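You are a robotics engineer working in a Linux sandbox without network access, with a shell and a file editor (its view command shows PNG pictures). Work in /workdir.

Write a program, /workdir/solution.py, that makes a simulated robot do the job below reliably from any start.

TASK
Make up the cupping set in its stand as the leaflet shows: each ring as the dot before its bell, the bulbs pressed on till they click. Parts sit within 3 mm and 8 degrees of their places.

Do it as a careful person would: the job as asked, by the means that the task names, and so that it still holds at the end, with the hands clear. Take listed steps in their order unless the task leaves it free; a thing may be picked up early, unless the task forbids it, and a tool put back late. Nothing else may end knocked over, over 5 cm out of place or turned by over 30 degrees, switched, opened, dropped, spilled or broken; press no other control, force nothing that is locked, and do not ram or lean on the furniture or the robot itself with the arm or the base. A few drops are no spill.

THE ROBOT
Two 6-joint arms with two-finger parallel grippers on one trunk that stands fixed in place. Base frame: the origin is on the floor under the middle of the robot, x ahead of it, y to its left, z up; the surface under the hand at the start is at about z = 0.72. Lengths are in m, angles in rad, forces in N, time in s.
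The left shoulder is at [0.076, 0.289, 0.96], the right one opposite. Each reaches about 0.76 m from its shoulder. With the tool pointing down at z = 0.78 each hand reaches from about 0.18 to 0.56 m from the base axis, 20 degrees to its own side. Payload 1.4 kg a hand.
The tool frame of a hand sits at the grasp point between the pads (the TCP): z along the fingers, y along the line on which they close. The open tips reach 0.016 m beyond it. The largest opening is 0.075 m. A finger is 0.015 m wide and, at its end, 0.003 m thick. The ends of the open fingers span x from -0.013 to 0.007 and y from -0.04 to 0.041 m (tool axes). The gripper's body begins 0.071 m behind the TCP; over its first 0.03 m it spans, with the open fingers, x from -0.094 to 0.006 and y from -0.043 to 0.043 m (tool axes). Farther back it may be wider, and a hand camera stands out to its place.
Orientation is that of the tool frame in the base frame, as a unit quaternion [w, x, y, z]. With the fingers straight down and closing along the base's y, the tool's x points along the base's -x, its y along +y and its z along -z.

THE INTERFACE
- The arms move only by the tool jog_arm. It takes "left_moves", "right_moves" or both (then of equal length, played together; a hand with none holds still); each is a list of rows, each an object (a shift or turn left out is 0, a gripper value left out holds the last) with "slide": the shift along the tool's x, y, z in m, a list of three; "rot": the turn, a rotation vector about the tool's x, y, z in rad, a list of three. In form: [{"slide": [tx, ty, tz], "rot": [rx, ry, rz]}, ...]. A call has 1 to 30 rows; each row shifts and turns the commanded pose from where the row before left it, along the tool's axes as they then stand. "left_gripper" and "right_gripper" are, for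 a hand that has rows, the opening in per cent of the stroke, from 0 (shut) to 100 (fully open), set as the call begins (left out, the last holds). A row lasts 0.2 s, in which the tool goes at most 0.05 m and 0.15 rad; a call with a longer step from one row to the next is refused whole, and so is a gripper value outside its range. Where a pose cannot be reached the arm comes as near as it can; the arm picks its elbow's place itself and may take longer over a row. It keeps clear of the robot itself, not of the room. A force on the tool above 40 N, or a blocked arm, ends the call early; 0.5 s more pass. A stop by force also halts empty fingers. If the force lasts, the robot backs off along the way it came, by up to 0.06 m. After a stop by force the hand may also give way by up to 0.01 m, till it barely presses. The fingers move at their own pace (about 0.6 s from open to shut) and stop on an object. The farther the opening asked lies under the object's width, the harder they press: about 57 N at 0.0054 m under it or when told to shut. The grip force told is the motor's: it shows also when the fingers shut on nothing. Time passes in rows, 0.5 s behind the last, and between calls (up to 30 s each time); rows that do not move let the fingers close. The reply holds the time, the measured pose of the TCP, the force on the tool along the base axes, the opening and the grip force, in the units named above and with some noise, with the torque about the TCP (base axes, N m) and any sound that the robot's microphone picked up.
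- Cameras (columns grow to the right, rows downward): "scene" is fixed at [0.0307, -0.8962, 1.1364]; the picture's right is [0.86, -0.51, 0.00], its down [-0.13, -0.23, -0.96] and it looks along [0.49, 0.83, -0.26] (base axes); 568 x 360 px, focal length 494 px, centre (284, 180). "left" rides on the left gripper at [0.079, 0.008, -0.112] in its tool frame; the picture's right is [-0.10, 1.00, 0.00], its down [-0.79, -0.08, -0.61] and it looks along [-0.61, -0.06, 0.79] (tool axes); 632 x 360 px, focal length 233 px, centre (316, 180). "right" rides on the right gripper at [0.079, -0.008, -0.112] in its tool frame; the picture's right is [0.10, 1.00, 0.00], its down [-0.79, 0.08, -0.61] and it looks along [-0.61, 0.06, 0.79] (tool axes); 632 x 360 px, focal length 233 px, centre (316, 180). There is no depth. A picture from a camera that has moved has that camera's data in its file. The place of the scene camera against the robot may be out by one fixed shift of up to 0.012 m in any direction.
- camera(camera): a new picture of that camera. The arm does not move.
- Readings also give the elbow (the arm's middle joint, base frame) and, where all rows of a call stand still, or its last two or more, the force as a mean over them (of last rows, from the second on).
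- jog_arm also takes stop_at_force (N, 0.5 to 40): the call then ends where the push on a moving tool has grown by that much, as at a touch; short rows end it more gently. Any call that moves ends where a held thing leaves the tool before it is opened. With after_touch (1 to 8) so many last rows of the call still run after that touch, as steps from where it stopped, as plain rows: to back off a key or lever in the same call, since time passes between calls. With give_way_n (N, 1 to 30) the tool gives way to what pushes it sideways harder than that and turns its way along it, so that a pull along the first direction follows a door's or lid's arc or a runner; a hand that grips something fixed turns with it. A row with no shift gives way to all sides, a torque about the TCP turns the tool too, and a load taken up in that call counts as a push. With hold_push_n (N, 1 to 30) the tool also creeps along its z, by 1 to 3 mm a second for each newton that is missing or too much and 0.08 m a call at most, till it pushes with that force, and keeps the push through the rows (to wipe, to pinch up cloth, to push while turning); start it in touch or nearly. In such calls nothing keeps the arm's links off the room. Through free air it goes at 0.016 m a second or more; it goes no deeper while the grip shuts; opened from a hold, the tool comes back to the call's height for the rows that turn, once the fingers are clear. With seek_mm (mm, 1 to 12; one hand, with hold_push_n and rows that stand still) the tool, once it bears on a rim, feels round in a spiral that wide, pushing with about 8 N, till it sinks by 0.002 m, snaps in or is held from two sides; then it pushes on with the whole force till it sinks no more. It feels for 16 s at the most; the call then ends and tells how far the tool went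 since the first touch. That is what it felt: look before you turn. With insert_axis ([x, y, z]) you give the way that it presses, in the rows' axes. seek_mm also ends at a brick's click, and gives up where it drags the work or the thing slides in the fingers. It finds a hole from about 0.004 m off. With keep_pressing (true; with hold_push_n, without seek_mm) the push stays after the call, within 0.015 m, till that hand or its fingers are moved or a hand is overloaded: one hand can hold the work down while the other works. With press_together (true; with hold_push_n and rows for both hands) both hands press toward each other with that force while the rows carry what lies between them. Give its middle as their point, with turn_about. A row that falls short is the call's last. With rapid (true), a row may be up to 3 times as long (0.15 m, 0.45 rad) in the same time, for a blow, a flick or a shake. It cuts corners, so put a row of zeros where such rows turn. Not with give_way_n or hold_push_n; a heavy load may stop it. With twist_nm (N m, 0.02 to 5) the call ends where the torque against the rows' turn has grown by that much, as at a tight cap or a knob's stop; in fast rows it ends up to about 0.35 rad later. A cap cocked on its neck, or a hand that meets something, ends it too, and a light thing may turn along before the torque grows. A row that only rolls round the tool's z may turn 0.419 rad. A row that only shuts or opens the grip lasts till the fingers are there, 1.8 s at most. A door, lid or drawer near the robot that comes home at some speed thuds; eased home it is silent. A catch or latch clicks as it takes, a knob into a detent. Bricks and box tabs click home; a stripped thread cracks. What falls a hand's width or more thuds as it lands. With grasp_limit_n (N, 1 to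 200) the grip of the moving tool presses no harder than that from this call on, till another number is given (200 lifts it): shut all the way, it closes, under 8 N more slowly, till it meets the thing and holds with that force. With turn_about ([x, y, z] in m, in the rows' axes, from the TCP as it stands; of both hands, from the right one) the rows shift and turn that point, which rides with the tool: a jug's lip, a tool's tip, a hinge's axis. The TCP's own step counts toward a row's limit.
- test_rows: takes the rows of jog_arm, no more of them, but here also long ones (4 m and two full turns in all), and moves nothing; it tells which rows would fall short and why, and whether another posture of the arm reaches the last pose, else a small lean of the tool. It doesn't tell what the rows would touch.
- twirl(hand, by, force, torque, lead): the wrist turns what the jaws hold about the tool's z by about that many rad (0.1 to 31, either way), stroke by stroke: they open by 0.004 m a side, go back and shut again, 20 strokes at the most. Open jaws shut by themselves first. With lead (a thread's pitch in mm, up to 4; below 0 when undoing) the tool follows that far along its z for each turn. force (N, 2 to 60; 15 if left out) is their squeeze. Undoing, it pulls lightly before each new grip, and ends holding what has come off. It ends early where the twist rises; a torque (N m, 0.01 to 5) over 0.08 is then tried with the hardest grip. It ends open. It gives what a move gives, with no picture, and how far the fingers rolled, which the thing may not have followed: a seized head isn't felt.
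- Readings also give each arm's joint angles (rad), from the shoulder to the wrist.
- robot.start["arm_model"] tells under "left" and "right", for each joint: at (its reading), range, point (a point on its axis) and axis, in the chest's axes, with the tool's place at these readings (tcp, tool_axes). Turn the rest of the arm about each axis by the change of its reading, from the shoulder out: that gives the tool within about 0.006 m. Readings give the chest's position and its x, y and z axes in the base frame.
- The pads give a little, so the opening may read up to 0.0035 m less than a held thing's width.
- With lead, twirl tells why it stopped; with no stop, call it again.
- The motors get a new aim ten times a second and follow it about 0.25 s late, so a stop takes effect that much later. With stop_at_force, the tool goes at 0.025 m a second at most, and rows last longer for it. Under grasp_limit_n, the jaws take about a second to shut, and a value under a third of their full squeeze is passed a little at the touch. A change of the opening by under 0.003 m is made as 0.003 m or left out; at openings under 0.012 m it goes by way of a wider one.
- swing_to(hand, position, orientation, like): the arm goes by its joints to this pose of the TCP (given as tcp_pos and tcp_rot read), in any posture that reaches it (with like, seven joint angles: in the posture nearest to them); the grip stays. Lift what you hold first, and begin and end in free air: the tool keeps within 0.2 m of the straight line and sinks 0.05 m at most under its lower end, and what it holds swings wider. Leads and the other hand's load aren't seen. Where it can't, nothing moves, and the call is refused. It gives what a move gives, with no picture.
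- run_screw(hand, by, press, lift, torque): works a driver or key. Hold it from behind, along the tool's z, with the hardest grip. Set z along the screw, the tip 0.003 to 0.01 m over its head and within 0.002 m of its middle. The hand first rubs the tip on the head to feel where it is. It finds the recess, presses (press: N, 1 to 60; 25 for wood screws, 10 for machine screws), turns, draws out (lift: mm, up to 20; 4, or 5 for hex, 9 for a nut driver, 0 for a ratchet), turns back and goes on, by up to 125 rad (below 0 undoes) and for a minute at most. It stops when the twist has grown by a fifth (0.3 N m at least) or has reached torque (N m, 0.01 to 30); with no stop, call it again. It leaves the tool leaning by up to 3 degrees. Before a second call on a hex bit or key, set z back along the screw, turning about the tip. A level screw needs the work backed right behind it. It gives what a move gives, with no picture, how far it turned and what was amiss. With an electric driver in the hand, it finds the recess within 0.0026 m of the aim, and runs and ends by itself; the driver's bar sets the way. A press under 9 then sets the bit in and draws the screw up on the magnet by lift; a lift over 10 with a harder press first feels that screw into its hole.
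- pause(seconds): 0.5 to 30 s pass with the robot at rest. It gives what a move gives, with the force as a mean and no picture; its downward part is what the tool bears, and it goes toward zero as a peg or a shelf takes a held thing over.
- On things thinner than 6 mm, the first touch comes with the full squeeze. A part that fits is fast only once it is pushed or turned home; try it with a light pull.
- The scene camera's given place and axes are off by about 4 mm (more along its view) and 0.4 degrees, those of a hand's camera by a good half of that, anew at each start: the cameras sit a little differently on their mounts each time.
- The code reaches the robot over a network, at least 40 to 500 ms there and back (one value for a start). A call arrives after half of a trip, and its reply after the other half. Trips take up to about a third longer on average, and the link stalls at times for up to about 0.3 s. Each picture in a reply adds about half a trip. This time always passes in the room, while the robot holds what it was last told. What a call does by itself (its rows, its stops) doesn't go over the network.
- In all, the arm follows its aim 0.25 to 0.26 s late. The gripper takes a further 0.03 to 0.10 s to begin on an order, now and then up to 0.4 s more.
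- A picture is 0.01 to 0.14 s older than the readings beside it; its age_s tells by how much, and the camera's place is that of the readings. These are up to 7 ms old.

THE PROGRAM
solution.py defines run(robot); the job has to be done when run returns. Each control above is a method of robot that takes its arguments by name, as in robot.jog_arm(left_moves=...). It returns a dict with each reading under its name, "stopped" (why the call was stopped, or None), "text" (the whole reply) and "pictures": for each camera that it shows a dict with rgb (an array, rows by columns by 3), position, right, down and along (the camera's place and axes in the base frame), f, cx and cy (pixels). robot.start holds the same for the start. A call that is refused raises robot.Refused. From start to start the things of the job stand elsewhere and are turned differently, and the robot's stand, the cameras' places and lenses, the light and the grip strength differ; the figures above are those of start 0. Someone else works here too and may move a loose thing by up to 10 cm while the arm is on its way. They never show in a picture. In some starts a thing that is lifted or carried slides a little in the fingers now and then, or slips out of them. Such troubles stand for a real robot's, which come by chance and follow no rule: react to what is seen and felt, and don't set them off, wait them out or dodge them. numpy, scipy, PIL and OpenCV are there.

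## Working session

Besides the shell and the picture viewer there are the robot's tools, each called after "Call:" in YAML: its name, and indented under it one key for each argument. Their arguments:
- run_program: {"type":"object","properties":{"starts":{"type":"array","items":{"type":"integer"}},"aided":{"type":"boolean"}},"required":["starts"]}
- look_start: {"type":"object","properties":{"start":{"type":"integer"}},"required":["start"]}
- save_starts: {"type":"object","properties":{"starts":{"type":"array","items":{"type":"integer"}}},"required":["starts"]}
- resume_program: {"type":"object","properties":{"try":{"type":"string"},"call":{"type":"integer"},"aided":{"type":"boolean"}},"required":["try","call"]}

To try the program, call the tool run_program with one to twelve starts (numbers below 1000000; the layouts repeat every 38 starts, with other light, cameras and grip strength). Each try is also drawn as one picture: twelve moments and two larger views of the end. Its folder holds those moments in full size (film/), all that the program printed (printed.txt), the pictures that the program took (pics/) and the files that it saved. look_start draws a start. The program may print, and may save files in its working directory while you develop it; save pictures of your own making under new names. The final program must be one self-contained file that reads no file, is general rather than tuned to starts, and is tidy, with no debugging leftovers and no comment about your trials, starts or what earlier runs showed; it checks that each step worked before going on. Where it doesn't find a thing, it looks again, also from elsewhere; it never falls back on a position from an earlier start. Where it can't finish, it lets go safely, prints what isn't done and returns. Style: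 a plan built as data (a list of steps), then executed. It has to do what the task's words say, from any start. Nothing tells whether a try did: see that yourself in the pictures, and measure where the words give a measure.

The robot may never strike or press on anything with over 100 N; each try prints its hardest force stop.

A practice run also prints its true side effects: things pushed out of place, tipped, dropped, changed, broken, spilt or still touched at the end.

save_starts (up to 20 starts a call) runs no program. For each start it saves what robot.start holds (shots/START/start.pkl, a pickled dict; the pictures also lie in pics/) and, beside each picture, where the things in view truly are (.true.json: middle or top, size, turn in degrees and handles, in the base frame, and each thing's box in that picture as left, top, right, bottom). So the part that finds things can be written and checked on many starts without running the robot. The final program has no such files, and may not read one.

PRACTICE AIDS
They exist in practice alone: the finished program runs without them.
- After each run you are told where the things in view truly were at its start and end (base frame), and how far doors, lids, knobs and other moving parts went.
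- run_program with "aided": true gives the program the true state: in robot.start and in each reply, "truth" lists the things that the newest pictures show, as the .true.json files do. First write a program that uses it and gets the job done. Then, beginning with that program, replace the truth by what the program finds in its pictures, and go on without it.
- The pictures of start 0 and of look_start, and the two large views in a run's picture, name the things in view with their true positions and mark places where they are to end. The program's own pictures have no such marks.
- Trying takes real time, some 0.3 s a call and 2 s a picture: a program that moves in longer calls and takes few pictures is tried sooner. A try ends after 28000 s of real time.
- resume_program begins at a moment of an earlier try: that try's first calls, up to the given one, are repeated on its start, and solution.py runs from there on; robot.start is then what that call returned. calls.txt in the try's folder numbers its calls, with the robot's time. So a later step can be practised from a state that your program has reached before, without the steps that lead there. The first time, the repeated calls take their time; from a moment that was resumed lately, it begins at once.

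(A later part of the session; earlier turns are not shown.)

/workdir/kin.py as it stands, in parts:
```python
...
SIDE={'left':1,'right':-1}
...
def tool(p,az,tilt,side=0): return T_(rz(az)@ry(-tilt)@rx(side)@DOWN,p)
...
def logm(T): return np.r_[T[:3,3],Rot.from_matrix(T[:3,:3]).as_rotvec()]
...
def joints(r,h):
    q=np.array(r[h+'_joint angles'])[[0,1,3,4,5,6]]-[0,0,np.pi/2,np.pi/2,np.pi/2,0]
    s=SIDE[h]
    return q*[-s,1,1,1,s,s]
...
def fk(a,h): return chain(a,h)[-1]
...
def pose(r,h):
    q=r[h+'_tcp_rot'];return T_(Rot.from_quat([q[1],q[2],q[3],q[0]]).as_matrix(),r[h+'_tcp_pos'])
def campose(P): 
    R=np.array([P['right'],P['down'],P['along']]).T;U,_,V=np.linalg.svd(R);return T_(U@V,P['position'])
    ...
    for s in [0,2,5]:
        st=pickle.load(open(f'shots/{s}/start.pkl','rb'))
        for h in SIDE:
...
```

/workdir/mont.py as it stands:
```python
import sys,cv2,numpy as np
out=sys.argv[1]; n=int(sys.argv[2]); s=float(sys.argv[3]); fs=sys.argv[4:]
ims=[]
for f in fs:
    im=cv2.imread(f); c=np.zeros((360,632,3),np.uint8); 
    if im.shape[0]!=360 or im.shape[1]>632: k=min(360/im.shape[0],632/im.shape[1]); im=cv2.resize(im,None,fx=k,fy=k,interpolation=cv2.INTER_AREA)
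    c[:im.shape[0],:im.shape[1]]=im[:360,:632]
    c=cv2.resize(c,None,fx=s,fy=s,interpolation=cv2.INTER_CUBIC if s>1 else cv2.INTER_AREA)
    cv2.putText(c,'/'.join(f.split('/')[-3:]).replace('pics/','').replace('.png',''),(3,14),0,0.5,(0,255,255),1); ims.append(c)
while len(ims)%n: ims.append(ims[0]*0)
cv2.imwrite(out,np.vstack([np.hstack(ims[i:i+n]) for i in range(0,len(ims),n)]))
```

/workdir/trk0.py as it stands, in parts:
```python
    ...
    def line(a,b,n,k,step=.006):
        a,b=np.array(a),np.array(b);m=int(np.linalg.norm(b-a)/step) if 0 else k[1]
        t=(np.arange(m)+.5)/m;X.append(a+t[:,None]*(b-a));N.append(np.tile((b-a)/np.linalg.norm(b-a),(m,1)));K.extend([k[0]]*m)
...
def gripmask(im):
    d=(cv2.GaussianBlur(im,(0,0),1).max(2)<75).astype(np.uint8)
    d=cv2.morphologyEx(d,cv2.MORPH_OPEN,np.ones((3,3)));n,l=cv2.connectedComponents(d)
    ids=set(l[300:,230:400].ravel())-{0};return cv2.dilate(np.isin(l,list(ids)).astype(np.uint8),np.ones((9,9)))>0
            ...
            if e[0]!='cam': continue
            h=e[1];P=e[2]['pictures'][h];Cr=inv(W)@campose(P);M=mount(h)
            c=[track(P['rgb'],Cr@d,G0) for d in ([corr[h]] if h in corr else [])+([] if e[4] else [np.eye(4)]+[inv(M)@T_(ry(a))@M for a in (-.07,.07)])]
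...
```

```bash
cd /workdir; mkdir -p src; cat > src/a_geom.py <<'E'
import itertools
from dataclasses import dataclass, field

import cv2
import numpy as np
from scipy.spatial.transform import Rotation

# ---------------------------------------------------------------- poses

UP = np.array([0.0, 0.0, 1.0])
DOWN = np.diag([-1.0, 1.0, -1.0])  # tool axes with the fingers straight down
DEG = np.pi / 180


def turn(axis, angle):
    """Rotation matrices about axis 0, 1 or 2, for one angle or an array of them."""
    c, s = np.cos(angle), np.sin(angle)
    i, j = (axis + 1) % 3, (axis + 2) % 3
    R = np.zeros(np.shape(angle) + (3, 3))
    R[..., axis, axis] = 1
    R[..., i, i] = R[..., j, j] = c
    R[..., j, i], R[..., i, j] = s, -s
    return R


def pose(R=np.eye(3), p=(0, 0, 0)):
    T = np.zeros(np.broadcast_shapes(np.shape(R)[:-2], np.shape(p)[:-1]) + (4, 4))
    T[..., :3, :3], T[..., :3, 3], T[..., 3, 3] = R, p, 1
    return T


def shifted(T, shift):
    return pose(T[..., :3, :3], T[..., :3, 3] + shift)


def inv(T):
    return np.linalg.inv(T)


def from_twist(v):
    return pose(Rotation.from_rotvec(v[3:]).as_matrix(), v[:3])


def to_twist(T):
    return np.r_[T[:3, 3], Rotation.from_matrix(T[:3, :3]).as_rotvec()]


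def carry(T, points):
    return points @ np.swapaxes(T[..., :3, :3], -1, -2) + T[..., None, :3, 3]


def norm(v):
    return np.linalg.norm(v, axis=-1)


def unit(v):
    return v / (norm(v)[..., None] + 1e-12)


def angle_between(a, b):
    return np.arccos(np.clip(np.sum(unit(a) * unit(b), -1), -1, 1))


def bend(a, b):
    """The least rotation that takes direction a to direction b."""
    return Rotation.from_rotvec(unit(np.cross(a, b)) * angle_between(a, b)).as_matrix()


def tool_pose(p, heading, tilt):
    """Fingers leaning from straight down towards `heading` by `tilt`, closing on a level line."""
    return pose(turn(2, heading) @ turn(1, -tilt) @ DOWN, p)


def between(A, B, share):
    v = to_twist(inv(A) @ B)
    return A @ from_twist(v * share)


# ---------------------------------------------------------------- the arm's chain
# Angles are counted from the posture with a square elbow and the fingers down. The chain starts
# on the first joint's axis at the height of the shoulder.

JOINT_AXES = (2, 1, 1, 1, 0, 2)
LINKS = np.array([(0, 0, 0), (.02, 0, 0), (0, 0, .264), (.245, 0, .06), (0, 0, -.0739), (0, 0, 0)])
FLANGE = pose(DOWN, (-.044, 0, -.1664))
LOW = np.array([-2.5, -1.535, -1.535, -3.106, -1.53, -2.059])
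HIGH = np.array([2.5, 2.059, 1.483, -.035, 1.53, 2.059])
MASSES = ((1.3, (0, 0, .13)), (1.0, (.12, 0, .05)), (.45, (0, 0, -.04)), (.4, (0, 0, 0)), (.7, (0, 0, -.06)))


def chain(q):
    """The frames of the six joints and of the tool."""
    frames, T = [], np.eye(4)
    for j, axis in enumerate(JOINT_AXES):
        T = T @ pose(turn(axis, q[..., j]), LINKS[j])
        frames.append(T)
    return frames + [T @ FLANGE]


def forward(q):
    return chain(q)[-1]


def jacobian(q):
    """The tool's shift and turn per joint angle, in the chain's base axes."""
    frames = chain(q)
    axes = np.array([F[:3, a] for F, a in zip(frames, JOINT_AXES)])
    levers = frames[-1][:3, 3] - np.array([F[:3, 3] for F in frames[:6]])
    return np.hstack([np.cross(axes, levers), axes]).T


def backward(T):
    """Joint angles with the elbow up for tool poses; NaN where out of reach."""
    R = T[..., :3, :3]
    wrist = T[..., :3, 3] - .044 * R[..., 0] - .1664 * R[..., 2]
    swing = np.arctan2(wrist[..., 1], wrist[..., 0])
    Q = turn(2, -swing) @ R @ DOWN
    pitch = np.arctan2(Q[..., 0, 2], Q[..., 2, 2])
    x = norm(wrist[..., :2]) + .0739 * np.sin(pitch) - .02
    z = wrist[..., 2] + .0739 * np.cos(pitch)
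    upper, fore = .264, np.hypot(.245, .06)
    c = (x * x + z * z - upper ** 2 - fore ** 2) / (2 * upper * fore)
    elbow = np.where(abs(c) < 1, np.arccos(np.clip(c, -1, 1)), np.nan)
    shoulder = np.arctan2(x, z) - np.arctan2(fore * np.sin(elbow), upper + fore * c)
    elbow = elbow - np.arctan2(.245, .06)
    return np.stack([swing, shoulder, elbow, pitch - shoulder - elbow,
                     -np.arcsin(np.clip(Q[..., 1, 2], -1, 1)), np.arctan2(Q[..., 1, 0], Q[..., 1, 1])], -1)


def weight_torques(q):
    frames = chain(q)
    torques = np.zeros(q.shape)
    for k, (mass, centre) in enumerate(MASSES, 1):
        at = frames[k][..., :3, :3] @ np.array(centre, float) + frames[k][..., :3, 3]
        for j in range(1, k + 1):
            moment = np.cross(at - frames[j][..., :3, 3], -9.81 * mass * UP)
            torques[..., j] += np.sum(moment * frames[j][..., :3, JOINT_AXES[j]], -1)
    return torques


E
cat > src/b_pic.py <<'E'
# ---------------------------------------------------------------- the stand and its board
# The world frame has its origin on the floor under the middle of the stand, x towards its back row.

TABLE_Z, BOARD_Z, STAND_Z = .720, .728, .752
STAND = (-.068, .068, -.135, .135)
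BOARD = (-.150, .160, -.250, .250)
SEAT_X, DOT_X, DOT_RADIUS, SEAT_DEPTH = -.022, -.059, .005, .007
SEAT_Y = (.108, .047, -.021, -.096)
BELL_RADII = (.015, .019, .023, .027)
BOTTLE_HOLE, MUSHROOM_HOLE = (.044, .070, .0168), (.044, -.060, .0068)


def inside(box, p, margin=0.0):
    return ((p[..., 0] > box[0] - margin) & (p[..., 0] < box[1] + margin)
            & (p[..., 1] > box[2] - margin) & (p[..., 1] < box[3] + margin))


def ground(p):
    return np.where(inside(STAND, p), STAND_Z, np.where(inside(BOARD, p), BOARD_Z, TABLE_Z))


def circle(count):
    t = (np.arange(count) + .5) * 2 * np.pi / count
    return np.c_[np.cos(t), np.sin(t), 0 * t]


def landmark_edges():
    """Points on the edges of the stand and the board, with their outward direction and kind."""
    points, outward, kinds = [], [], []

    def add(p, out, kind):
        points.append(p)
        outward.append(np.broadcast_to(out, p.shape))
        kinds.extend([kind] * len(p))

    for (x0, x1, y0, y1), z, kind, step in ((STAND, STAND_Z, "stand", .006), (BOARD, BOARD_Z, "board", .008)):
        corners = np.array([(x0, y0, z), (x1, y0, z), (x1, y1, z), (x0, y1, z)])
        for a, b in zip(corners, np.roll(corners, -1, 0)):
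            share = np.linspace(0, 1, int(norm(b - a) / step))[1:-1, None]
            add(a + share * (b - a), np.cross(unit(b - a), UP), kind)
    for y, radius in zip(SEAT_Y, BELL_RADII):
        add((SEAT_X, y, STAND_Z) + (radius + .0003) * circle(30), circle(30), "hole")
        add((DOT_X, y, STAND_Z) + DOT_RADIUS * circle(12), circle(12), "dot")
    for x, y, radius in (BOTTLE_HOLE, MUSHROOM_HOLE):
        add((x, y, STAND_Z) + radius * circle(24), circle(24), "hole")
    return np.vstack(points), np.vstack(outward), np.array(kinds)


EDGE_POINTS, EDGE_OUTWARD, EDGE_KINDS = landmark_edges()


# ---------------------------------------------------------------- pictures

class View:
    """A picture of a hand's camera, with the camera's pose and the pixels that the hand hides."""

    def __init__(self, picture, camera):
        self.rgb = cv2.GaussianBlur(picture["rgb"].astype(np.float32), (0, 0), .6)
        self.f, self.centre = picture["f"], np.array([picture["cx"], picture["cy"]])
        self.size = np.array(self.rgb.shape[1::-1])
        self.camera = camera
        self.hidden = np.zeros(self.rgb.shape[:2], np.uint8)

    def project(self, points, camera=None):
        camera = self.camera if camera is None else camera
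        c = (points - camera[:3, 3]) @ camera[:3, :3]
        return c[..., :2] / np.maximum(c[..., 2:], 1e-3) * self.f + self.centre

    def sample(self, image, pixels):
        flat = np.clip(pixels.reshape(-1, 2) - .5, -10, 5000).astype(np.float32)
        padded = np.resize(flat, (len(flat) // 1000 + 1, 1000, 2))
        values = cv2.remap(image, padded, None, cv2.INTER_LINEAR, borderMode=cv2.BORDER_REPLICATE)
        return values.reshape(-1, *image.shape[2:])[:len(flat)].reshape(pixels.shape[:-1] + image.shape[2:])

    def open_at(self, pixels, hidden=None):
        within = np.all((pixels > 3) & (pixels < self.size - 3), -1)
        index = np.clip(pixels, 0, self.size - 1).astype(int)
        return within & ((self.hidden if hidden is None else hidden)[index[..., 1], index[..., 0]] == 0)

    def paint(self, mask, points, margin):
        """Marks the convex outline of the points, grown by `margin` pixels."""
        ahead = (points - self.camera[:3, 3]) @ self.camera[:3, 2] > .01
        if ahead.sum() > 2:
            hull = cv2.convexHull(np.clip(self.project(points[ahead]), -3000, 3000).astype(np.int32))
            cv2.fillConvexPoly(mask, hull, 1)
            cv2.polylines(mask, [hull], True, 1, 2 * margin + 1)

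    def behind_stand(self, points):
        ray = self.camera[:3, 3] - points
        share = (STAND_Z - points[..., 2:]) / ray[..., 2:]
        blocked = inside(STAND, points + share * ray, .001) | inside(STAND, points + share / 2 * ray)
        return blocked & (share[..., 0] > 0)

    def profiles(self, image, pixels, normals, reach):
        """Values across edges, from inside to outside, in steps of half a pixel."""
        steps = np.arange(-reach - 1, reach + 1.01, .5)
        across = pixels[:, None] + steps[:, None] * normals[:, None]
        along = (normals[:, ::-1] * (1, -1))[:, None]
        return sum(self.sample(image, across + k * along) for k in (-1, 0, 1)) / 3


def strongest(response, reach, least):
    """Where each row of edge responses peaks, in pixels from its middle, and whether it does."""
    steps = np.linspace(-reach, reach, response.shape[1])
    best = np.clip(np.argmax(response * np.exp(-.3 * (steps / reach) ** 2), 1), 1, len(steps) - 2)
    a, b, c = (response[np.arange(len(best)), best + k] for k in (-1, 0, 1))
    return steps[best] + .25 * (a - c) / np.minimum(a - 2 * b + c, -1e-6), (b >= a) & (b >= c) & (b > least)


def robust_fit(misses, start, information, scale, rounds=3):
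    """Gauss-Newton fit of small changes to edge misses in pixels, with a prior at zero.

    Returns the changes, the misses left and the information that the edges alone give."""
    x = np.array(start, float)
    for _ in range(rounds):
        r = misses(x)
        J = np.array([misses(x + 1e-5 * e) - r for e in np.eye(len(x))]).T / 1e-5
        weights = 1 / (1 + (r / scale) ** 2) ** 2 / max(scale, .7) ** 2
        H = J.T @ (J * weights[:, None])
        x = x - np.linalg.solve(H + information, J.T @ (weights * r) + information @ x)
    return x, misses(x), H


def track_stand(view, guess, spread, reaches, hidden=None):
    """Fits the camera's pose to the edges of the stand and the board.

    `spread` is the covariance of `guess`. Returns the pose, the information on it, the number of
    edge points that fit and the number in sight."""
    x, H, fitting, in_sight = np.zeros(6), np.zeros((6, 6)), 0, 0
    facing = np.sum(unit(guess[:3, 3] - EDGE_POINTS) * EDGE_OUTWARD, 1)
    usable = ~((EDGE_KINDS == "hole") & (facing > -.15))
    view.camera = guess
    usable &= ~(view.behind_stand(EDGE_POINTS) & (EDGE_KINDS == "board"))
    for reach in reaches:
        camera = guess @ from_twist(x)
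        pixels = view.project(EDGE_POINTS, camera)
        chosen = np.flatnonzero(usable & view.open_at(pixels, hidden))
        if len(chosen) < 12:
            return guess, np.zeros((6, 6)), 0, len(chosen)
        points, out, pixels = EDGE_POINTS[chosen], EDGE_OUTWARD[chosen], pixels[chosen]
        normals = unit(view.project(points + 1e-4 * np.cross(UP, out), camera) - pixels)[:, ::-1] * (1, -1)
        normals *= np.sign(np.sum((view.project(points + 1e-4 * out, camera) - pixels) * normals, 1))[:, None]
        values = view.profiles(view.rgb, pixels, normals, reach)
        step = (values[:, 4:] - values[:, :-4]) / (values.mean(1, keepdims=True) + 15)
        light, kind = step.mean(2), EDGE_KINDS[chosen, None]
        response = np.select([kind == "dot", kind == "hole", (kind == "board") | (facing[chosen, None] > .1)],
                             [1.5 * norm(step - light[..., None]), light, -light], step[..., 2])
        offsets, found = strongest(response, reach, .06)
        points, normals, seen = points[found], normals[found], (pixels + offsets[:, None] * normals)[found]
        x, left, H = robust_fit(lambda v: np.sum((view.project(points, guess @ from_twist(v)) - seen) * normals, 1),
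                                x, np.linalg.inv(spread), reach / 3)
        fitting, in_sight = int(np.sum(abs(left) < .8)), len(chosen)
    return guess @ from_twist(x), H, fitting, in_sight


def stand_candidates(view):
    """Where the stand may be, in the frame of the view's camera pose: wood with a pale rim all round."""
    warmth = np.log((view.rgb[..., 0] + 10) / (view.rgb[..., 2] + 10))
    cell, found = .004, []
    grid = np.stack(np.meshgrid(np.arange(-.35, .35, cell), np.arange(-.55, .55, cell), [0], indexing="ij"), -1)
    for yaw in np.arange(-30, 31, 5) * DEG:
        points = grid[:, :, 0] @ turn(2, yaw).T + (.53, 0, STAND_Z - .006)
        pixels = view.project(points)
        seen = view.open_at(pixels).astype(np.float32)
        values = view.sample(warmth, pixels) * seen

        def mean(x, y, depth, width):
            size, shift = (int(width / cell), int(depth / cell)), (-int(x / cell), -int(y / cell))
            share = np.roll(cv2.blur(seen, size), shift, (0, 1))
            return np.where(share > .25, np.roll(cv2.blur(values, size), shift, (0, 1)) / (share + 1e-6), np.nan)

        wood = np.stack([mean(x, y, .06, .09) for x in (-.034, .034) for y in (-.088, 0, .088)])
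        rim = np.stack([mean(-.1, 0, .03, .26), mean(.1, 0, .03, .26), mean(0, -.16, .13, .03), mean(0, .16, .13, .03)])
        contrast = np.nan_to_num(wood[:, None] - rim[None], nan=.1)
        score = np.minimum(contrast, .7).mean((0, 1)) + .3 * contrast.min((0, 1))
        best = np.unravel_index(np.argmax(score), score.shape)
        found.append((score[best], pose(turn(2, yaw), points[best] * (1, 1, 0))))
    return [T for _, T in sorted(found, key=lambda f: -f[0])[:3]]


E
cat > build.py <<'E'
import glob,sys
open('/workdir/main.py','w').write(''.join(open(f).read() for f in sorted(glob.glob('/workdir/src/*.py'))).rstrip('\n')+'\n')
E
python3 build.py; cat > t7.py <<'E'
from main import *
import pickle,json,time,kin,trk0
np.set_printoptions(precision=2,suppress=True,linewidth=170)
for s in range(0,40):
    st=pickle.load(open(f'shots/{s}/start.pkl','rb'));o=[]
    for h in ['left','right']:
        P=st['pictures'][h];C=kin.campose(P);v=View(P,C);v.hidden=trk0.gripmask(P['rgb']).astype(np.uint8)
        t=time.time();res=[]
        for W in stand_candidates(v):
            r=track_stand(v,inv(W)@C,np.diag(np.repeat([.03,.06],3)**2),(14,10,7,4,2,2));res.append((r[2],r[3],W[:2,3],np.arctan2(W[1,0],W[0,0])/DEG))
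        o.append(' '.join('%3d/%3d'%r[:2] for r in res)+' %s %3.0f tcp%s'%(*max(res,key=lambda r:r[0])[2:],np.array(st[h+'_tcp_pos'])[:2]))
    if s%2==0: print(s,' | '.join(o),round(time.time()-t,2))
E
python3 t7.py
```

```text
0 259/327 261/327 258/328 [ 0.5  -0.05]  -5 tcp[0.32 0.09] |  63/309  66/319  55/334 [ 0.56 -0.45]   0 tcp[ 0.29 -0.17] 0.18
2 306/335 311/336 303/335 [0.49 0.09]  -5 tcp[0.31 0.54] | 288/331  45/376  53/363 [0.63 0.07]   0 tcp[ 0.27 -0.45] 0.18
4 241/299 238/300  91/304 [ 0.59 -0.07]   5 tcp[0.37 0.45] |  21/253  21/248  21/232 [0.35 0.25] -20 tcp[ 0.29 -0.27] 0.18
6 305/338 310/338 291/339 [ 0.5  -0.13]  -5 tcp[0.33 0.08] | 254/302 251/303 251/304 [ 0.49 -0.12]   0 tcp[ 0.3  -0.25] 0.18
8  75/386  78/384 235/299 [0.56 0.09]   0 tcp[0.35 0.18] | 319/379 319/377 320/377 [0.6  0.04]   0 tcp[ 0.28 -0.43] 0.18
10 285/361 281/362 286/362 [0.48 0.  ]   0 tcp[0.3  0.13] | 307/358 302/358 305/357 [0.48 0.01]   0 tcp[ 0.26 -0.47] 0.18
12 268/319 267/317 268/318 [ 0.49 -0.02]  -5 tcp[0.32 0.09] |  18/253  26/322 262/315 [0.52 0.03]   5 tcp[ 0.29 -0.16] 0.18
14 283/345 280/345 280/346 [0.52 0.02]   0 tcp[0.27 0.44] | 267/331 270/332 269/331 [ 0.57 -0.01] -10 tcp[ 0.25 -0.48] 0.19
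16 273/325 279/326 271/326 [ 0.57 -0.12]   0 tcp[0.29 0.42] |  31/279  20/238  32/337 [ 0.56 -0.48] -30 tcp[ 0.23 -0.5 ] 0.19
18  19/238  68/326  12/230 [ 0.62 -0.42] -30 tcp[0.33 0.08] | 283/315 289/316 271/316 [ 0.57 -0.04]   0 tcp[ 0.3  -0.26] 0.19
20  39/337  20/237  45/345 [0.58 0.07]  25 tcp[0.26 0.47] | 132/359 134/360 139/359 [0.58 0.15]   0 tcp[ 0.26 -0.46] 0.18
22 272/348 276/348 271/348 [0.52 0.11]   5 tcp[0.36 0.16] | 297/339 300/340 296/340 [0.51 0.12]   5 tcp[ 0.32 -0.1 ] 0.19
24  61/299  79/394 229/270 [0.57 0.1 ]  -5 tcp[0.32 0.23] |  39/272  27/273  16/284 [0.56 0.06] -15 tcp[ 0.35 -0.49] 0.17
26 177/230  27/265  12/264 [ 0.6  -0.11]  15 tcp[0.38 0.44] |  31/371  27/370  33/348 [0.66 0.2 ] -15 tcp[ 0.33 -0.3 ] 0.18
28 236/314 230/311 231/313 [ 0.5  -0.02]  -5 tcp[0.32 0.1 ] | 321/374 329/375 306/374 [ 0.47 -0.01]   5 tcp[ 0.34 -0.2 ] 0.19
30 303/369 299/368 301/368 [0.51 0.09]   0 tcp[0.38 0.19] |  25/333  32/337  33/347 [0.51 0.18] -20 tcp[ 0.31 -0.12] 0.18
32 257/296 255/294 267/297 [0.53 0.01]  10 tcp[0.35 0.5 ] | 282/316 263/317 264/316 [ 0.53 -0.01]   0 tcp[ 0.34 -0.2 ] 0.19
34  54/312  72/338  22/240 [ 0.54 -0.48] -15 tcp[0.27 0.04] | 262/320 249/318 269/321 [ 0.54 -0.04]   0 tcp[ 0.31 -0.24] 0.19
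36 265/330 264/332  22/305 [ 0.53 -0.02]  -5 tcp[0.31 0.13] | 289/339 278/338 277/337 [ 0.5  -0.01]  -5 tcp[ 0.29 -0.16] 0.2
38 268/334 267/335 267/333 [ 0.5  -0.05]   0 tcp[0.33 0.07] | 274/329 274/330 286/331 [ 0.54 -0.05]   0 tcp[ 0.32 -0.24] 0.2
```

```bash
cd /workdir; cat > t8.py <<'E'
from kin import *
import pickle
for h in SIDE:
    V=[]
    for s in range(40):
        st=pickle.load(open(f'shots/{s}/start.pkl','rb'))
        T=fk(joints(st,h),h);T[:3,3]=st[h+'_tcp_pos'];V.append(inv(T)@campose(st['pictures'][h]))
    V=np.array([logm(v) for v in V]);np.set_printoptions(precision=5);print(h,V.mean(0),V.std(0))
    print(np.mean([fk(joints(st:=pickle.load(open(f'shots/{s}/start.pkl','rb')),h),h)[:3,3]-st[h+'_tcp_pos'] for s in range(40)],0))
E
python3 t8.py
```

```text
left [ 0.07941  0.00773 -0.11245 -0.4967  -0.54725  1.60191] [0.00025 0.00019 0.0002  0.00133 0.00131 0.00116]
[ 0.00002 -0.00007 -0.00004]
right [ 0.07934 -0.00782 -0.11152 -0.53367 -0.48385  1.41544] [0.00022 0.00019 0.00017 0.00128 0.00151 0.00127]
[ 0.00001 -0.00003 -0.00003]
```

```bash
cd /workdir; cat > src/e_arm.py <<'E'
# ---------------------------------------------------------------- an arm and where it truly is

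SIDES = {"left": 1, "right": -1}
MOUNTS = {"left": from_twist((.07941, .00773, -.11245, -.4967, -.54725, 1.60191)),
          "right": from_twist((.07934, -.00782, -.11152, -.53367, -.48385, 1.41544))}

# The faults of an arm: shift and turn of its base, joint offsets, shift and turn of the camera on
# the hand, sag per torque and play of each joint. Their usual values and their spreads:
FAULT_USUAL = np.r_[np.zeros(18), 0, .0005, .0012, .008, .02, 0, .0018, 0, 0, 0, .0007, .0004]
FAULT_SPREAD = np.r_[.05, .05, .008, .015, .02, .08, 1e-4, .015, .02, .06, .04, .06, [.003] * 3, [.004] * 3,
                     1e-5, .0004, .0007, .0015, .006, 1e-5, .0006, .0003, .0003, .0003, .0006, .0006]
UNMODELLED = np.diag(np.repeat([.0004, .001], 3) ** 2)
PLAY_WIDTH = .002


class Arm:
    """Moves one arm, and learns from pictures of the stand how its readings differ from the truth."""

    def __init__(self, robot, side):
        self.robot, self.side = robot, side
        self.home = pose(p=(.06, .3 * SIDES[side], .96))
        self.base = None  # the chain's base in the world frame, once the stand has been found
        self.faults, self.doubt = FAULT_USUAL.copy(), np.diag(FAULT_SPREAD ** 2)
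        self.sightings = []
        self.last_fix = None
        self.hand_eye = MOUNTS[side]  # the camera in the frame of the fingers
        self.play, self.q = np.zeros(6), None
        self.read(robot.start)
        self.command = forward(self.q)
        self.opening = self.width

    def read(self, reply):
        s = SIDES[self.side]
        q = np.array(reply[self.side + "_joint angles"])[[0, 1, 3, 4, 5, 6]]
        q = (q - np.array([0, 0, 1, 1, 1, 0]) * np.pi / 2) * (-s, 1, 1, 1, s, s)
        self.note(q, pose(forward(q)[:3, :3], reply[self.side + "_tcp_pos"] - self.home[:3, 3]))
        self.width = reply[self.side + "_width"]
        self.force = np.array(reply[self.side + "_contact_force"])

    def note(self, q, reading):
        """Takes the joint angles near `q` that give this reading of the tool's pose."""
        for _ in range(2):
            T, J = forward(q), jacobian(q)
            miss = np.r_[reading[:3, 3] - T[:3, 3], to_twist(reading @ inv(T))[3:]]
            q = q + np.linalg.solve(J.T @ J + 1e-5 * np.eye(6), J.T @ miss)
        if self.q is not None:
            self.play = np.clip(self.play + (q - self.q) / PLAY_WIDTH, -1, 1)
        self.q = q

    # -- the model

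    def camera_by_model(self, faults, q, play, torques):
        true_q = q + faults[6:12] + faults[18:24] * torques - faults[24:] * play
        return self.base @ from_twist(faults[:6]) @ forward(true_q) @ from_twist(faults[12:18]) @ MOUNTS[self.side]

    def fix(self, q):
        """What the last picture showed beyond the model; it fades with the distance from there."""
        if self.last_fix is None:
            return np.eye(4)
        return from_twist(self.last_fix[1] * np.exp(-norm(q - self.last_fix[0]) / .3))

    def camera(self):
        return self.camera_by_model(self.faults, self.q, self.play, weight_torques(self.q)) @ self.fix(self.q)

    def tool(self):
        return self.camera() @ inv(self.hand_eye)

    def tool_at(self, q):
        return self.camera_by_model(self.faults, q, 0, weight_torques(q)) @ inv(self.hand_eye)

    def joints_for(self, tools):
        """The joint readings at which the fingers truly have these poses; NaN where out of reach."""
        flange = self.hand_eye @ inv(from_twist(self.faults[12:18]) @ MOUNTS[self.side])
        true_q = backward(inv(self.base @ from_twist(self.faults[:6])) @ tools @ flange)
        return true_q - self.faults[6:12] - self.faults[18:24] * weight_torques(true_q)

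    def slack(self, q):
        """How far the joints stay from their ends and the elbow from being stretched."""
        both = np.stack([q, q + self.faults[6:12]])
        room = np.minimum(both - LOW, HIGH - both).min((0, -1))
        return np.nan_to_num(np.minimum(room, (both[..., 2].min(0) + 1.2) / 2), nan=-1)

    def misfits(self, faults, sightings):
        q, play, torques, seen = (np.array([s[k] for s in sightings]) for k in range(4))
        T = inv(seen) @ self.camera_by_model(faults, q, play, torques)
        return np.hstack([T[:, :3, 3], Rotation.from_matrix(T[:, :3, :3]).as_rotvec()])

    def slopes(self, sightings):
        now = self.misfits(self.faults, sightings)
        changed = [self.misfits(self.faults + 1e-6 * e, sightings) for e in np.eye(len(self.faults))]
        return now, np.moveaxis(np.array(changed) - now, 0, -1) / 1e-6

    def learn(self):
        for _ in range(2):
            misfit, J = self.slopes(self.sightings)
            W = np.array([s[4] for s in self.sightings])
            W = W / (1 + np.einsum("ni,nij,nj->n", misfit, W, misfit) / 30)[:, None, None] if _ else W
            H = np.einsum("nia,nij,njb->ab", J, W, J) + np.diag(FAULT_SPREAD ** -2)
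            pull = np.einsum("nia,nij,nj->a", J, W, misfit) + (self.faults - FAULT_USUAL) / FAULT_SPREAD ** 2
            self.doubt = inv(H)
            self.faults = self.faults - self.doubt @ pull

    def picture(self):
        picture = self.robot.camera(camera=self.side)["pictures"][self.side]
        axes = Rotation.from_matrix(np.array([picture[k] for k in ("right", "down", "along")]).T).as_matrix()
        given = pose(axes, picture["position"])
        self.note(self.q, inv(self.home) @ given @ inv(MOUNTS[self.side]))
        view = View(picture, np.eye(4))
        view.camera = inv(self.hand_eye @ np.eye(4)) @ np.eye(4)
        view.camera = self.hand_eye
        for piece in hand_outline(self.width):
            view.paint(view.hidden, piece, 4)
        view.camera = given if self.base is None else self.camera()
        return view

    def find_stand(self):
        view = self.picture()
        given, spread = view.camera, np.diag(np.repeat([.03, .06], 3) ** 2)
        fits = [track_stand(view, inv(T) @ given, spread, (14, 10, 7, 4, 2, 2)) for T in stand_candidates(view)]
        camera, _, fitting, in_sight = max(fits, key=lambda f: f[2])
        if fitting < max(150, .55 * in_sight):
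            return None
        seen = camera @ inv(given)
        level = turn(2, np.arctan2(seen[1, 0], seen[0, 0]))
        self.base = pose(level, (camera[:3, 3] - level @ given[:3, 3]) * (1, 1, 0)) @ self.home
        self.take_sighting(view, camera, spread, (3, 2), None)
        return view

    def locate(self, view, hidden=None):
        """Corrects the view's pose, and the arm's model, by the edges of the stand in it."""
        state = (self.q, self.play, weight_torques(self.q))
        guess = self.camera_by_model(self.faults, *state)
        J = self.slopes([state + (guess,)])[1][0]
        spread = J @ self.doubt @ J.T + UNMODELLED
        blur = 3 * view.f * (np.sqrt(np.trace(spread[:3, :3])) / .25 + np.sqrt(np.trace(spread[3:, 3:]))) / 2
        reaches = [r for r in (14, 10, 7, 5) if r < blur] + [3, 2]
        self.take_sighting(view, guess, spread, reaches, hidden)

    def take_sighting(self, view, guess, spread, reaches, hidden):
        camera, H, fitting, in_sight = track_stand(view, guess, spread, reaches, hidden)
        self.last_fix = None
        view.fitted = fitting > max(25, .5 * in_sight)
        if view.fitted:
            camera, H, _, _ = track_stand(view, camera, 400 * spread, (2,), hidden)
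            weight = inv(inv(H + 1e-6 * inv(spread)) + UNMODELLED)
            self.sightings = self.sightings[:10] + self.sightings[10:][-50:]
            self.sightings.append((self.q, self.play, weight_torques(self.q), camera, weight))
            self.learn()
            self.last_fix = self.q, UNMODELLED @ weight @ to_twist(inv(self.camera()) @ camera)
        view.camera = self.camera()

    # -- moves

    def jog(self, commands, step=.045, opening=None, rest=0, **options):
        """Leads the commanded pose through these poses. Returns why it was stopped, or None."""
        rows = []
        for goal in commands:
            v = to_twist(inv(self.command) @ goal)
            count = int(max(norm(v[:3]) / step, norm(v[3:]) / min(.14, 4 * step))) + 1
            path = [self.command @ from_twist(v * k / count) for k in range(count + 1)]
            moves = [to_twist(inv(a) @ b) for a, b in zip(path, path[1:])]
            rows += [{"slide": m[:3].tolist(), "rot": m[3:].tolist()} for m in moves]
            self.command = goal
        rows += [{"slide": [0, 0, 0]}] * rest
        if opening is not None:
            self.opening = opening
            options[self.side + "_gripper"] = float(np.clip(opening / FULL_OPENING, 0, 1) * 100)
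        for first in range(0, len(rows), 30):
            reply = self.robot.jog_arm(**{self.side + "_moves": rows[first:first + 30]}, **options)
            self.read(reply)
            self.reply = reply
            if reply["stopped"]:
                self.command = forward(self.q)
                return reply["stopped"]
        return None

    def follow(self, tools, **options):
        """Moves the fingers through these true poses."""
        return self.jog(forward(self.joints_for(np.array(tools))), **options)

    def correct(self, goal, gain=1.0, **options):
        """Changes the command by what the fingers still miss of this true pose."""
        miss = to_twist(inv(self.tool()) @ goal)
        return self.jog([self.command @ from_twist(miss * gain)], **options)


E
cat > src/d_hand.py <<'E'
FULL_OPENING = .075


def hand_outline(width):
    pieces = [np.array(list(itertools.product((-.094, .006), (-.05, .05), (-.06, -.10))))]
    for s in (-1, 1):
        P = np.array([(.007, 0, .017), (-.007, 0, .017), (.007, .004, .017), (-.007, .004, .017), (.012, 0, -.065), (.012, .035, -.065), (-.085, 0, -.065), (-.085, .02, -.065)])
        pieces.append((P + (0, width / 2, 0)) * (1, s, 1))
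    return pieces


E
python3 build.py; cat > dev.py <<'E'
import pickle,time,numpy as np
np.set_printoptions(precision=2,suppress=True,linewidth=170)
class Logged:
    """records every call"""
    def __init__(s,r): s._r=r;s.start=r.start;s.Refused=r.Refused;s.log=[('start',{},r.start)];s.extra=[]
    def __getattr__(s,n):
        f=getattr(s._r,n)
        def g(**k):
            r=f(**k);s.log.append((n,k,r));return r
        return g
    def save(s): pickle.dump((s.log,s.extra),open('log.pkl','wb'))
E
cat > solution.py <<'E'
import sys; sys.path.insert(0,'/workdir')
from main import *
from dev import *
def run(robot):
    R=Logged(robot)
    try: go(R)
    finally: R.save()
def go(R):
    A={h:Arm(R,h) for h in SIDES}
    S=[t for t in R.start['truth'] if t['name']=='cupping stand'][0]['centre'];S=np.array(S)*[1,1,0]
    def look(a,tag=''):
        v=a.picture();g=v.camera;a.locate(v);d=to_twist(inv(g)@v.camera)
        R.extra.append(dict(i=len(R.log)-1,h=a.side,C=v.camera,w=a.width,tag=tag,tools={h:b.tool() for h,b in A.items() if b.base is not None},widths={h:b.width for h,b in A.items()},S=S))
        print(a.side,tag,v.fitted,d[:3]*1000,d[3:]*1000)
    for h,a in A.items():
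        a.jog([shifted(a.command,(0,0,.98-.96-a.command[2,3])),tool_pose((.22,.1*SIDES[h],.02),0,.1)])
    for h,a in A.items():
        s=SIDES[h]
        a.jog([tool_pose((.30-.06,-.12*s,.0),-.2*s,.0)],rest=1,opening=0);print(a.find_stand() is not None,a.base[:3,3]+S)
        for p,hd,t,o in [((-.16,.1*s,.93),-.1*s,-.2,.075),((-.1,.2*s,.90),-.8*s,.2,.05),((-.1,.05*s,.88),.3*s,.2,.03),((-.02,.08*s,.87),-.4*s,.5,.015),((-.12,.25*s,.88),-.5*s,.1,.075),((-.13,.1*s,.86),-.2*s,-.1,0)]:
            a.follow([tool_pose(p,hd,t)],rest=1,opening=o);a.jog([],rest=1);look(a,'cal')
        print(a.faults*1000)
        a.follow([tool_pose((-.25,.4*s-S[1],.95),0,0)],opening=.075)
    # the left hand seen from the side by the right camera
    L,Rr=A['left'],A['right']
    L.follow([tool_pose((-.16,.10,.88),0,0)],rest=1);look(L,'cal')
    for o in (.075,0):
      L.jog([],rest=2,opening=o)
      for p,hd,t in [((-.15,-.06,.93),1.5,.7),((-.22,-.06,.93),1.3,.8),((-.10,-.06,.90),1.57,.6)]:
        q=Rr.joints_for(tool_pose(p,hd,t));print('slack',Rr.slack(q))
        if Rr.slack(q)>0: Rr.follow([tool_pose(p,hd,t)],rest=1);look(Rr,'side')
    Rr.follow([tool_pose((-.22,-.25,.93),0,.2)]);L.follow([tool_pose((-.25,.4-S[1],.95),0,0)],opening=.075)
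    # press on the stand
    a=Rr;T=tool_pose((.02,-.10,.80),.3,.45);a.follow([shifted(T,(0,0,.07))],opening=0);a.follow([T],rest=1);look(a,'press')
    for k in range(20):
        T=shifted(T,(0,0,-.006));a.follow([T],rest=2);tr=a.tool()
        print('press',(T[:3,3]-[.02,-.1,.752])*1000,(tr[:3,3]-[.02,-.1,.752])*1000,a.force,(backward(a.command)-a.q)*1000,a.reply['stopped'])
        if k%4==3: look(a,'press')
        if a.reply['stopped'] or a.force[2]>30: break
    a.follow([tool_pose((.0,-.10,.88),.3,.45)])
E

```

```text
(no output)
```

Call:
run_program:
  starts: [0,6]
  aided: true

```text
start 0: the program crashed; ended at 6 s after 4 calls; force stops 0; side effects: none; picture: runs/006_start0/film.png
truly, at the start (base frame, m): tiny cupping bell middle [0.49, 0.116, 0.759], turned -70.0 degrees; size ring middle [0.355, 0.016, 0.731], turned 131.0 degrees; small cupping bell middle [0.547, 0.14, 0.759], turned -90.0 degrees; size ring middle [0.311, -0.097, 0.725], turned 90.0 degrees; medium cupping bell middle [0.555, -0.26, 0.759], turned -90.0 degrees; size ring middle [0.296, -0.037, 0.725], turned 108.0 degrees; large cupping bell middle [0.478, -0.26, 0.759], turned -90.0 degrees; size ring middle [0.295, -0.159, 0.725], turned 162.0 degrees; glide oil bottle middle [0.613, -0.173, 0.771], turned -79.0 degrees; jade mushroom middle [0.623, 0.072, 0.753], turned -147.0 degrees; suction bulb middle [0.406, 0.238, 0.736], turned -102.0 degrees; suction bulb middle [0.37, 0.091, 0.744], turned 2.0 degrees; suction bulb middle [0.417, -0.241, 0.744], turned 77.0 degrees; suction bulb middle [0.411, -0.343, 0.736], turned -145.0 degrees; cupping stand middle [0.51, -0.06, 0.74], turned -90.0 degrees; parts board middle [0.515, -0.06, 0.73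], turned -90.0 degrees
truly, at the end (base frame, m): tiny cupping bell middle [0.49, 0.116, 0.759], turned -70.0 degrees; size ring middle [0.355, 0.016, 0.731], turned 131.0 degrees; small cupping bell middle [0.547, 0.14, 0.759], turned -90.0 degrees; size ring middle [0.311, -0.097, 0.725], turned 90.0 degrees; medium cupping bell middle [0.555, -0.26, 0.759], turned -90.0 degrees; size ring middle [0.296, -0.037, 0.725], turned 108.0 degrees; large cupping bell middle [0.478, -0.26, 0.759], turned -90.0 degrees; size ring middle [0.295, -0.159, 0.725], turned 162.0 degrees; glide oil bottle middle [0.613, -0.173, 0.771], turned -79.0 degrees; jade mushroom middle [0.623, 0.072, 0.753], turned -147.0 degrees; suction bulb middle [0.406, 0.238, 0.736], turned -102.0 degrees; suction bulb middle [0.37, 0.091, 0.744], turned 2.0 degrees; suction bulb middle [0.417, -0.241, 0.744], turned 77.0 degrees; suction bulb middle [0.411, -0.343, 0.736], turned -145.0 degrees; yellow toner plug middle [0.392, -0.384, 0.726], turned 90.0 degrees; purple toner plug middle [0.392, -0.427, 0.726], turned 90.0 degrees
Traceback (most recent call last):
  File "solution.py", line 6, in run
    try: go(R)
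         ~~^^^
  File "solution.py", line 19, in go
    a.jog([tool_pose((.30-.06,-.12*s,.0),-.2*s,.0)],rest=1,opening=0);print(a.find_stand() is not None,a.base[:3,3]+S)
                                                                                                       ~~~~~~^^^^^^
TypeError: 'NoneType' object is not subscriptable

start 6: the program crashed; ended at 31 s after 25 calls; force stops 0; side effects: none; picture: runs/006_start6/film.png
truly, at the start (base frame, m): tiny cupping bell middle [0.475, 0.09, 0.759], turned -90.0 degrees; size ring middle [0.309, 0.087, 0.725], turned 57.0 degrees; small cupping bell middle [0.537, 0.069, 0.759], turned -157.0 degrees; size ring middle [0.32, -0.156, 0.725], turned 84.0 degrees; medium cupping bell middle [0.636, -0.227, 0.759], turned 148.0 degrees; size ring middle [0.277, -0.209, 0.725], turned -11.0 degrees; large cupping bell middle [0.512, -0.308, 0.759], turned -111.0 degrees; size ring middle [0.386, -0.136, 0.735], turned -49.0 degrees; glide oil bottle middle [0.644, -0.084, 0.771], turned -38.0 degrees; jade mushroom middle [0.621, 0.008, 0.753], turned -103.0 degrees; suction bulb middle [0.381, 0.088, 0.744], turned -76.0 degrees; suction bulb middle [0.386, 0.005, 0.744], turned -177.0 degrees; suction bulb middle [0.402, -0.255, 0.751], turned -90.0 degrees; suction bulb middle [0.388, -0.407, 0.736], turned -154.0 degrees; yellow toner plug middle [0.392, -0.434, 0.726], turned 90.0 degrees; cupping stand middle [0.51, -0.11, 0.74], turned -90.0 degrees
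truly, at the end (base frame, m): tiny cupping bell middle [0.475, 0.09, 0.759], turned -90.0 degrees; size ring middle [0.309, 0.087, 0.725], turned 57.0 degrees; small cupping bell middle [0.537, 0.069, 0.759], turned -157.0 degrees; size ring middle [0.32, -0.156, 0.725], turned 84.0 degrees; medium cupping bell middle [0.636, -0.227, 0.759], turned 148.0 degrees; size ring middle [0.277, -0.209, 0.725], turned -11.0 degrees; large cupping bell middle [0.512, -0.308, 0.759], turned -111.0 degrees; size ring middle [0.386, -0.136, 0.735], turned -49.0 degrees; glide oil bottle middle [0.644, -0.084, 0.771], turned -38.0 degrees; jade mushroom middle [0.621, 0.008, 0.753], turned -103.0 degrees; suction bulb middle [0.381, 0.088, 0.744], turned -76.0 degrees; suction bulb middle [0.386, 0.005, 0.744], turned -177.0 degrees; suction bulb middle [0.402, -0.255, 0.751], turned -90.0 degrees; suction bulb middle [0.388, -0.407, 0.736], turned -154.0 degrees; purple face towel middle [0.45, 0.326, 0.743], its own corners [[0.378, 0.404, 0.728], [0.372, 0.247, 0.739], [0.514, 0.255, 0.753], [0.466, 0.382, 0.763]], 29% lying open; white towel dish middle [0.45, 0.325, 0.74], turned -90.0 degrees
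True [0.06 0.3  0.96]
left cal True [-1.17 -1.56  1.45] [1.97 5.09 1.28]
left cal True [0.66 0.68 1.11] [ 0.65  0.19 -0.23]
left cal True [ 0.09 -0.4  -0.  ] [2.95 1.6  1.15]
left cal True [-1.24  0.08  1.27] [-1.2  -3.08 -1.83]
left cal True [-0.2  -0.21 -0.1 ] [ 1.   -0.61  0.23]
left cal True [0.37 0.05 0.05] [-0.82  0.22  0.  ]
[  4.29   1.12   2.15   3.01 -10.31  -9.62  -0.     3.76  -0.63   8.57 -18.02   7.66   0.64   1.32  -0.04  -0.6   -2.61  -0.14   0.     0.85   1.23   8.01  22.18   0.
   2.24   0.03   0.1   -0.09   0.59   0.43]
Traceback (most recent call last):
  File "solution.py", line 6, in run
    try: go(R)
         ~~^^^
  File "solution.py", line 19, in go
    a.jog([tool_pose((.30-.06,-.12*s,.0),-.2*s,.0)],rest=1,opening=0);print(a.find_stand() is not None,a.base[:3,3]+S)
                                                                                                       ~~~~~~^^^^^^
TypeError: 'NoneType' object is not subscriptable
```

```bash
cd /workdir; python3 mont.py tmp/a.png 3 0.8 $(ls runs/006_start0/pics/*.png | tail -n 1) runs/006_start6/pics/004_left.png $(ls runs/006_start6/pics/*.png | tail -n 1)
```

```text
[ WARN:0@0.021] global loadsave.cpp:275 findDecoder imread_('runs/006_start6/pics/004_left.png'): can't open/read file: check file path/integrity
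Traceback (most recent call last):
  File "/workdir/mont.py", line 6, in <module>
    if im.shape[0]!=360 or im.shape[1]>632: k=min(360/im.shape[0],632/im.shape[1]); im=cv2.resize(im,None,fx=k,fy=k,interpolation=cv2.INTER_AREA)
       ^^^^^^^^
AttributeError: 'NoneType' object has no attribute 'shape'
```

View /workdir/tmp/a.png

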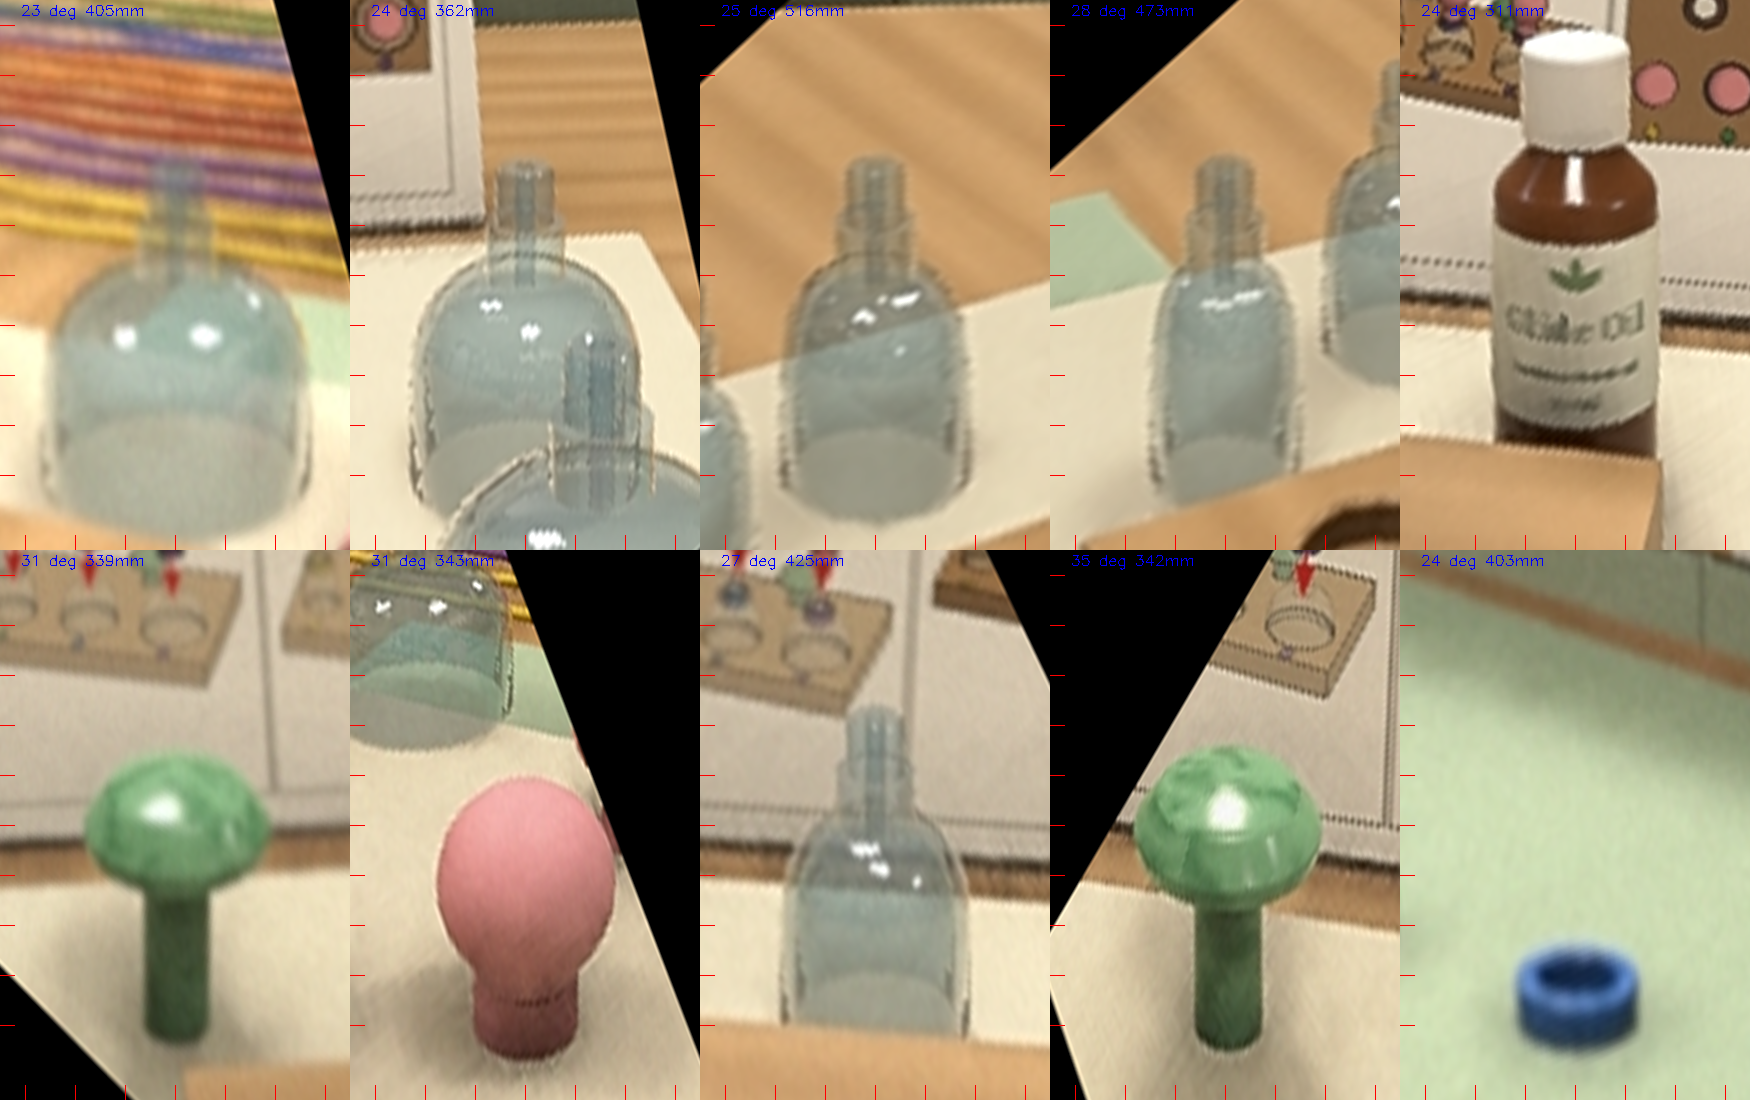

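```bash
cd /workdir; rm -f tmp/a.png; python3 mont.py tmp/a.png 3 0.7 $(ls runs/006_start0/pics/*.png | tail -n 1) $(ls runs/006_start6/pics/*.png | sed -n 4p) $(ls runs/006_start6/pics/*.png | tail -n 1)
```

```text
(no output)
```

View /workdir/tmp/a.png

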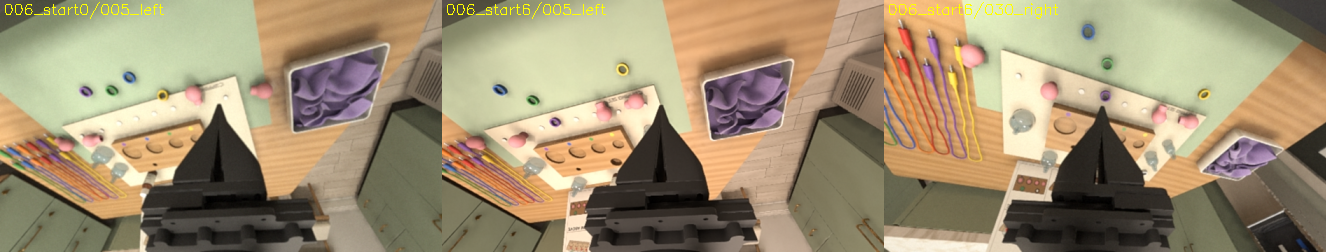

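```bash
cd /workdir; python3 - <<'E'
import re
s=open('src/b_pic.py').read()
s=s.replace("nan=.1)","nan=0)")
open('src/b_pic.py','w').write(s)
s=open('solution.py').read()
s=s.replace("tool_pose((.30-.06,-.12*s,.0),-.2*s,.0)","tool_pose((.38-.06,-.2*s,.01),-.2*s,.4)")
open('solution.py','w').write(s)
s=open('src/e_arm.py').read()
s=s.replace("        view.camera = inv(self.hand_eye @ np.eye(4)) @ np.eye(4)\n        view.camera = self.hand_eye\n","").replace("view = View(picture, np.eye(4))","view = View(picture, self.hand_eye)")
open('src/e_arm.py','w').write(s)
E
python3 build.py
```

```text
(no output)
```

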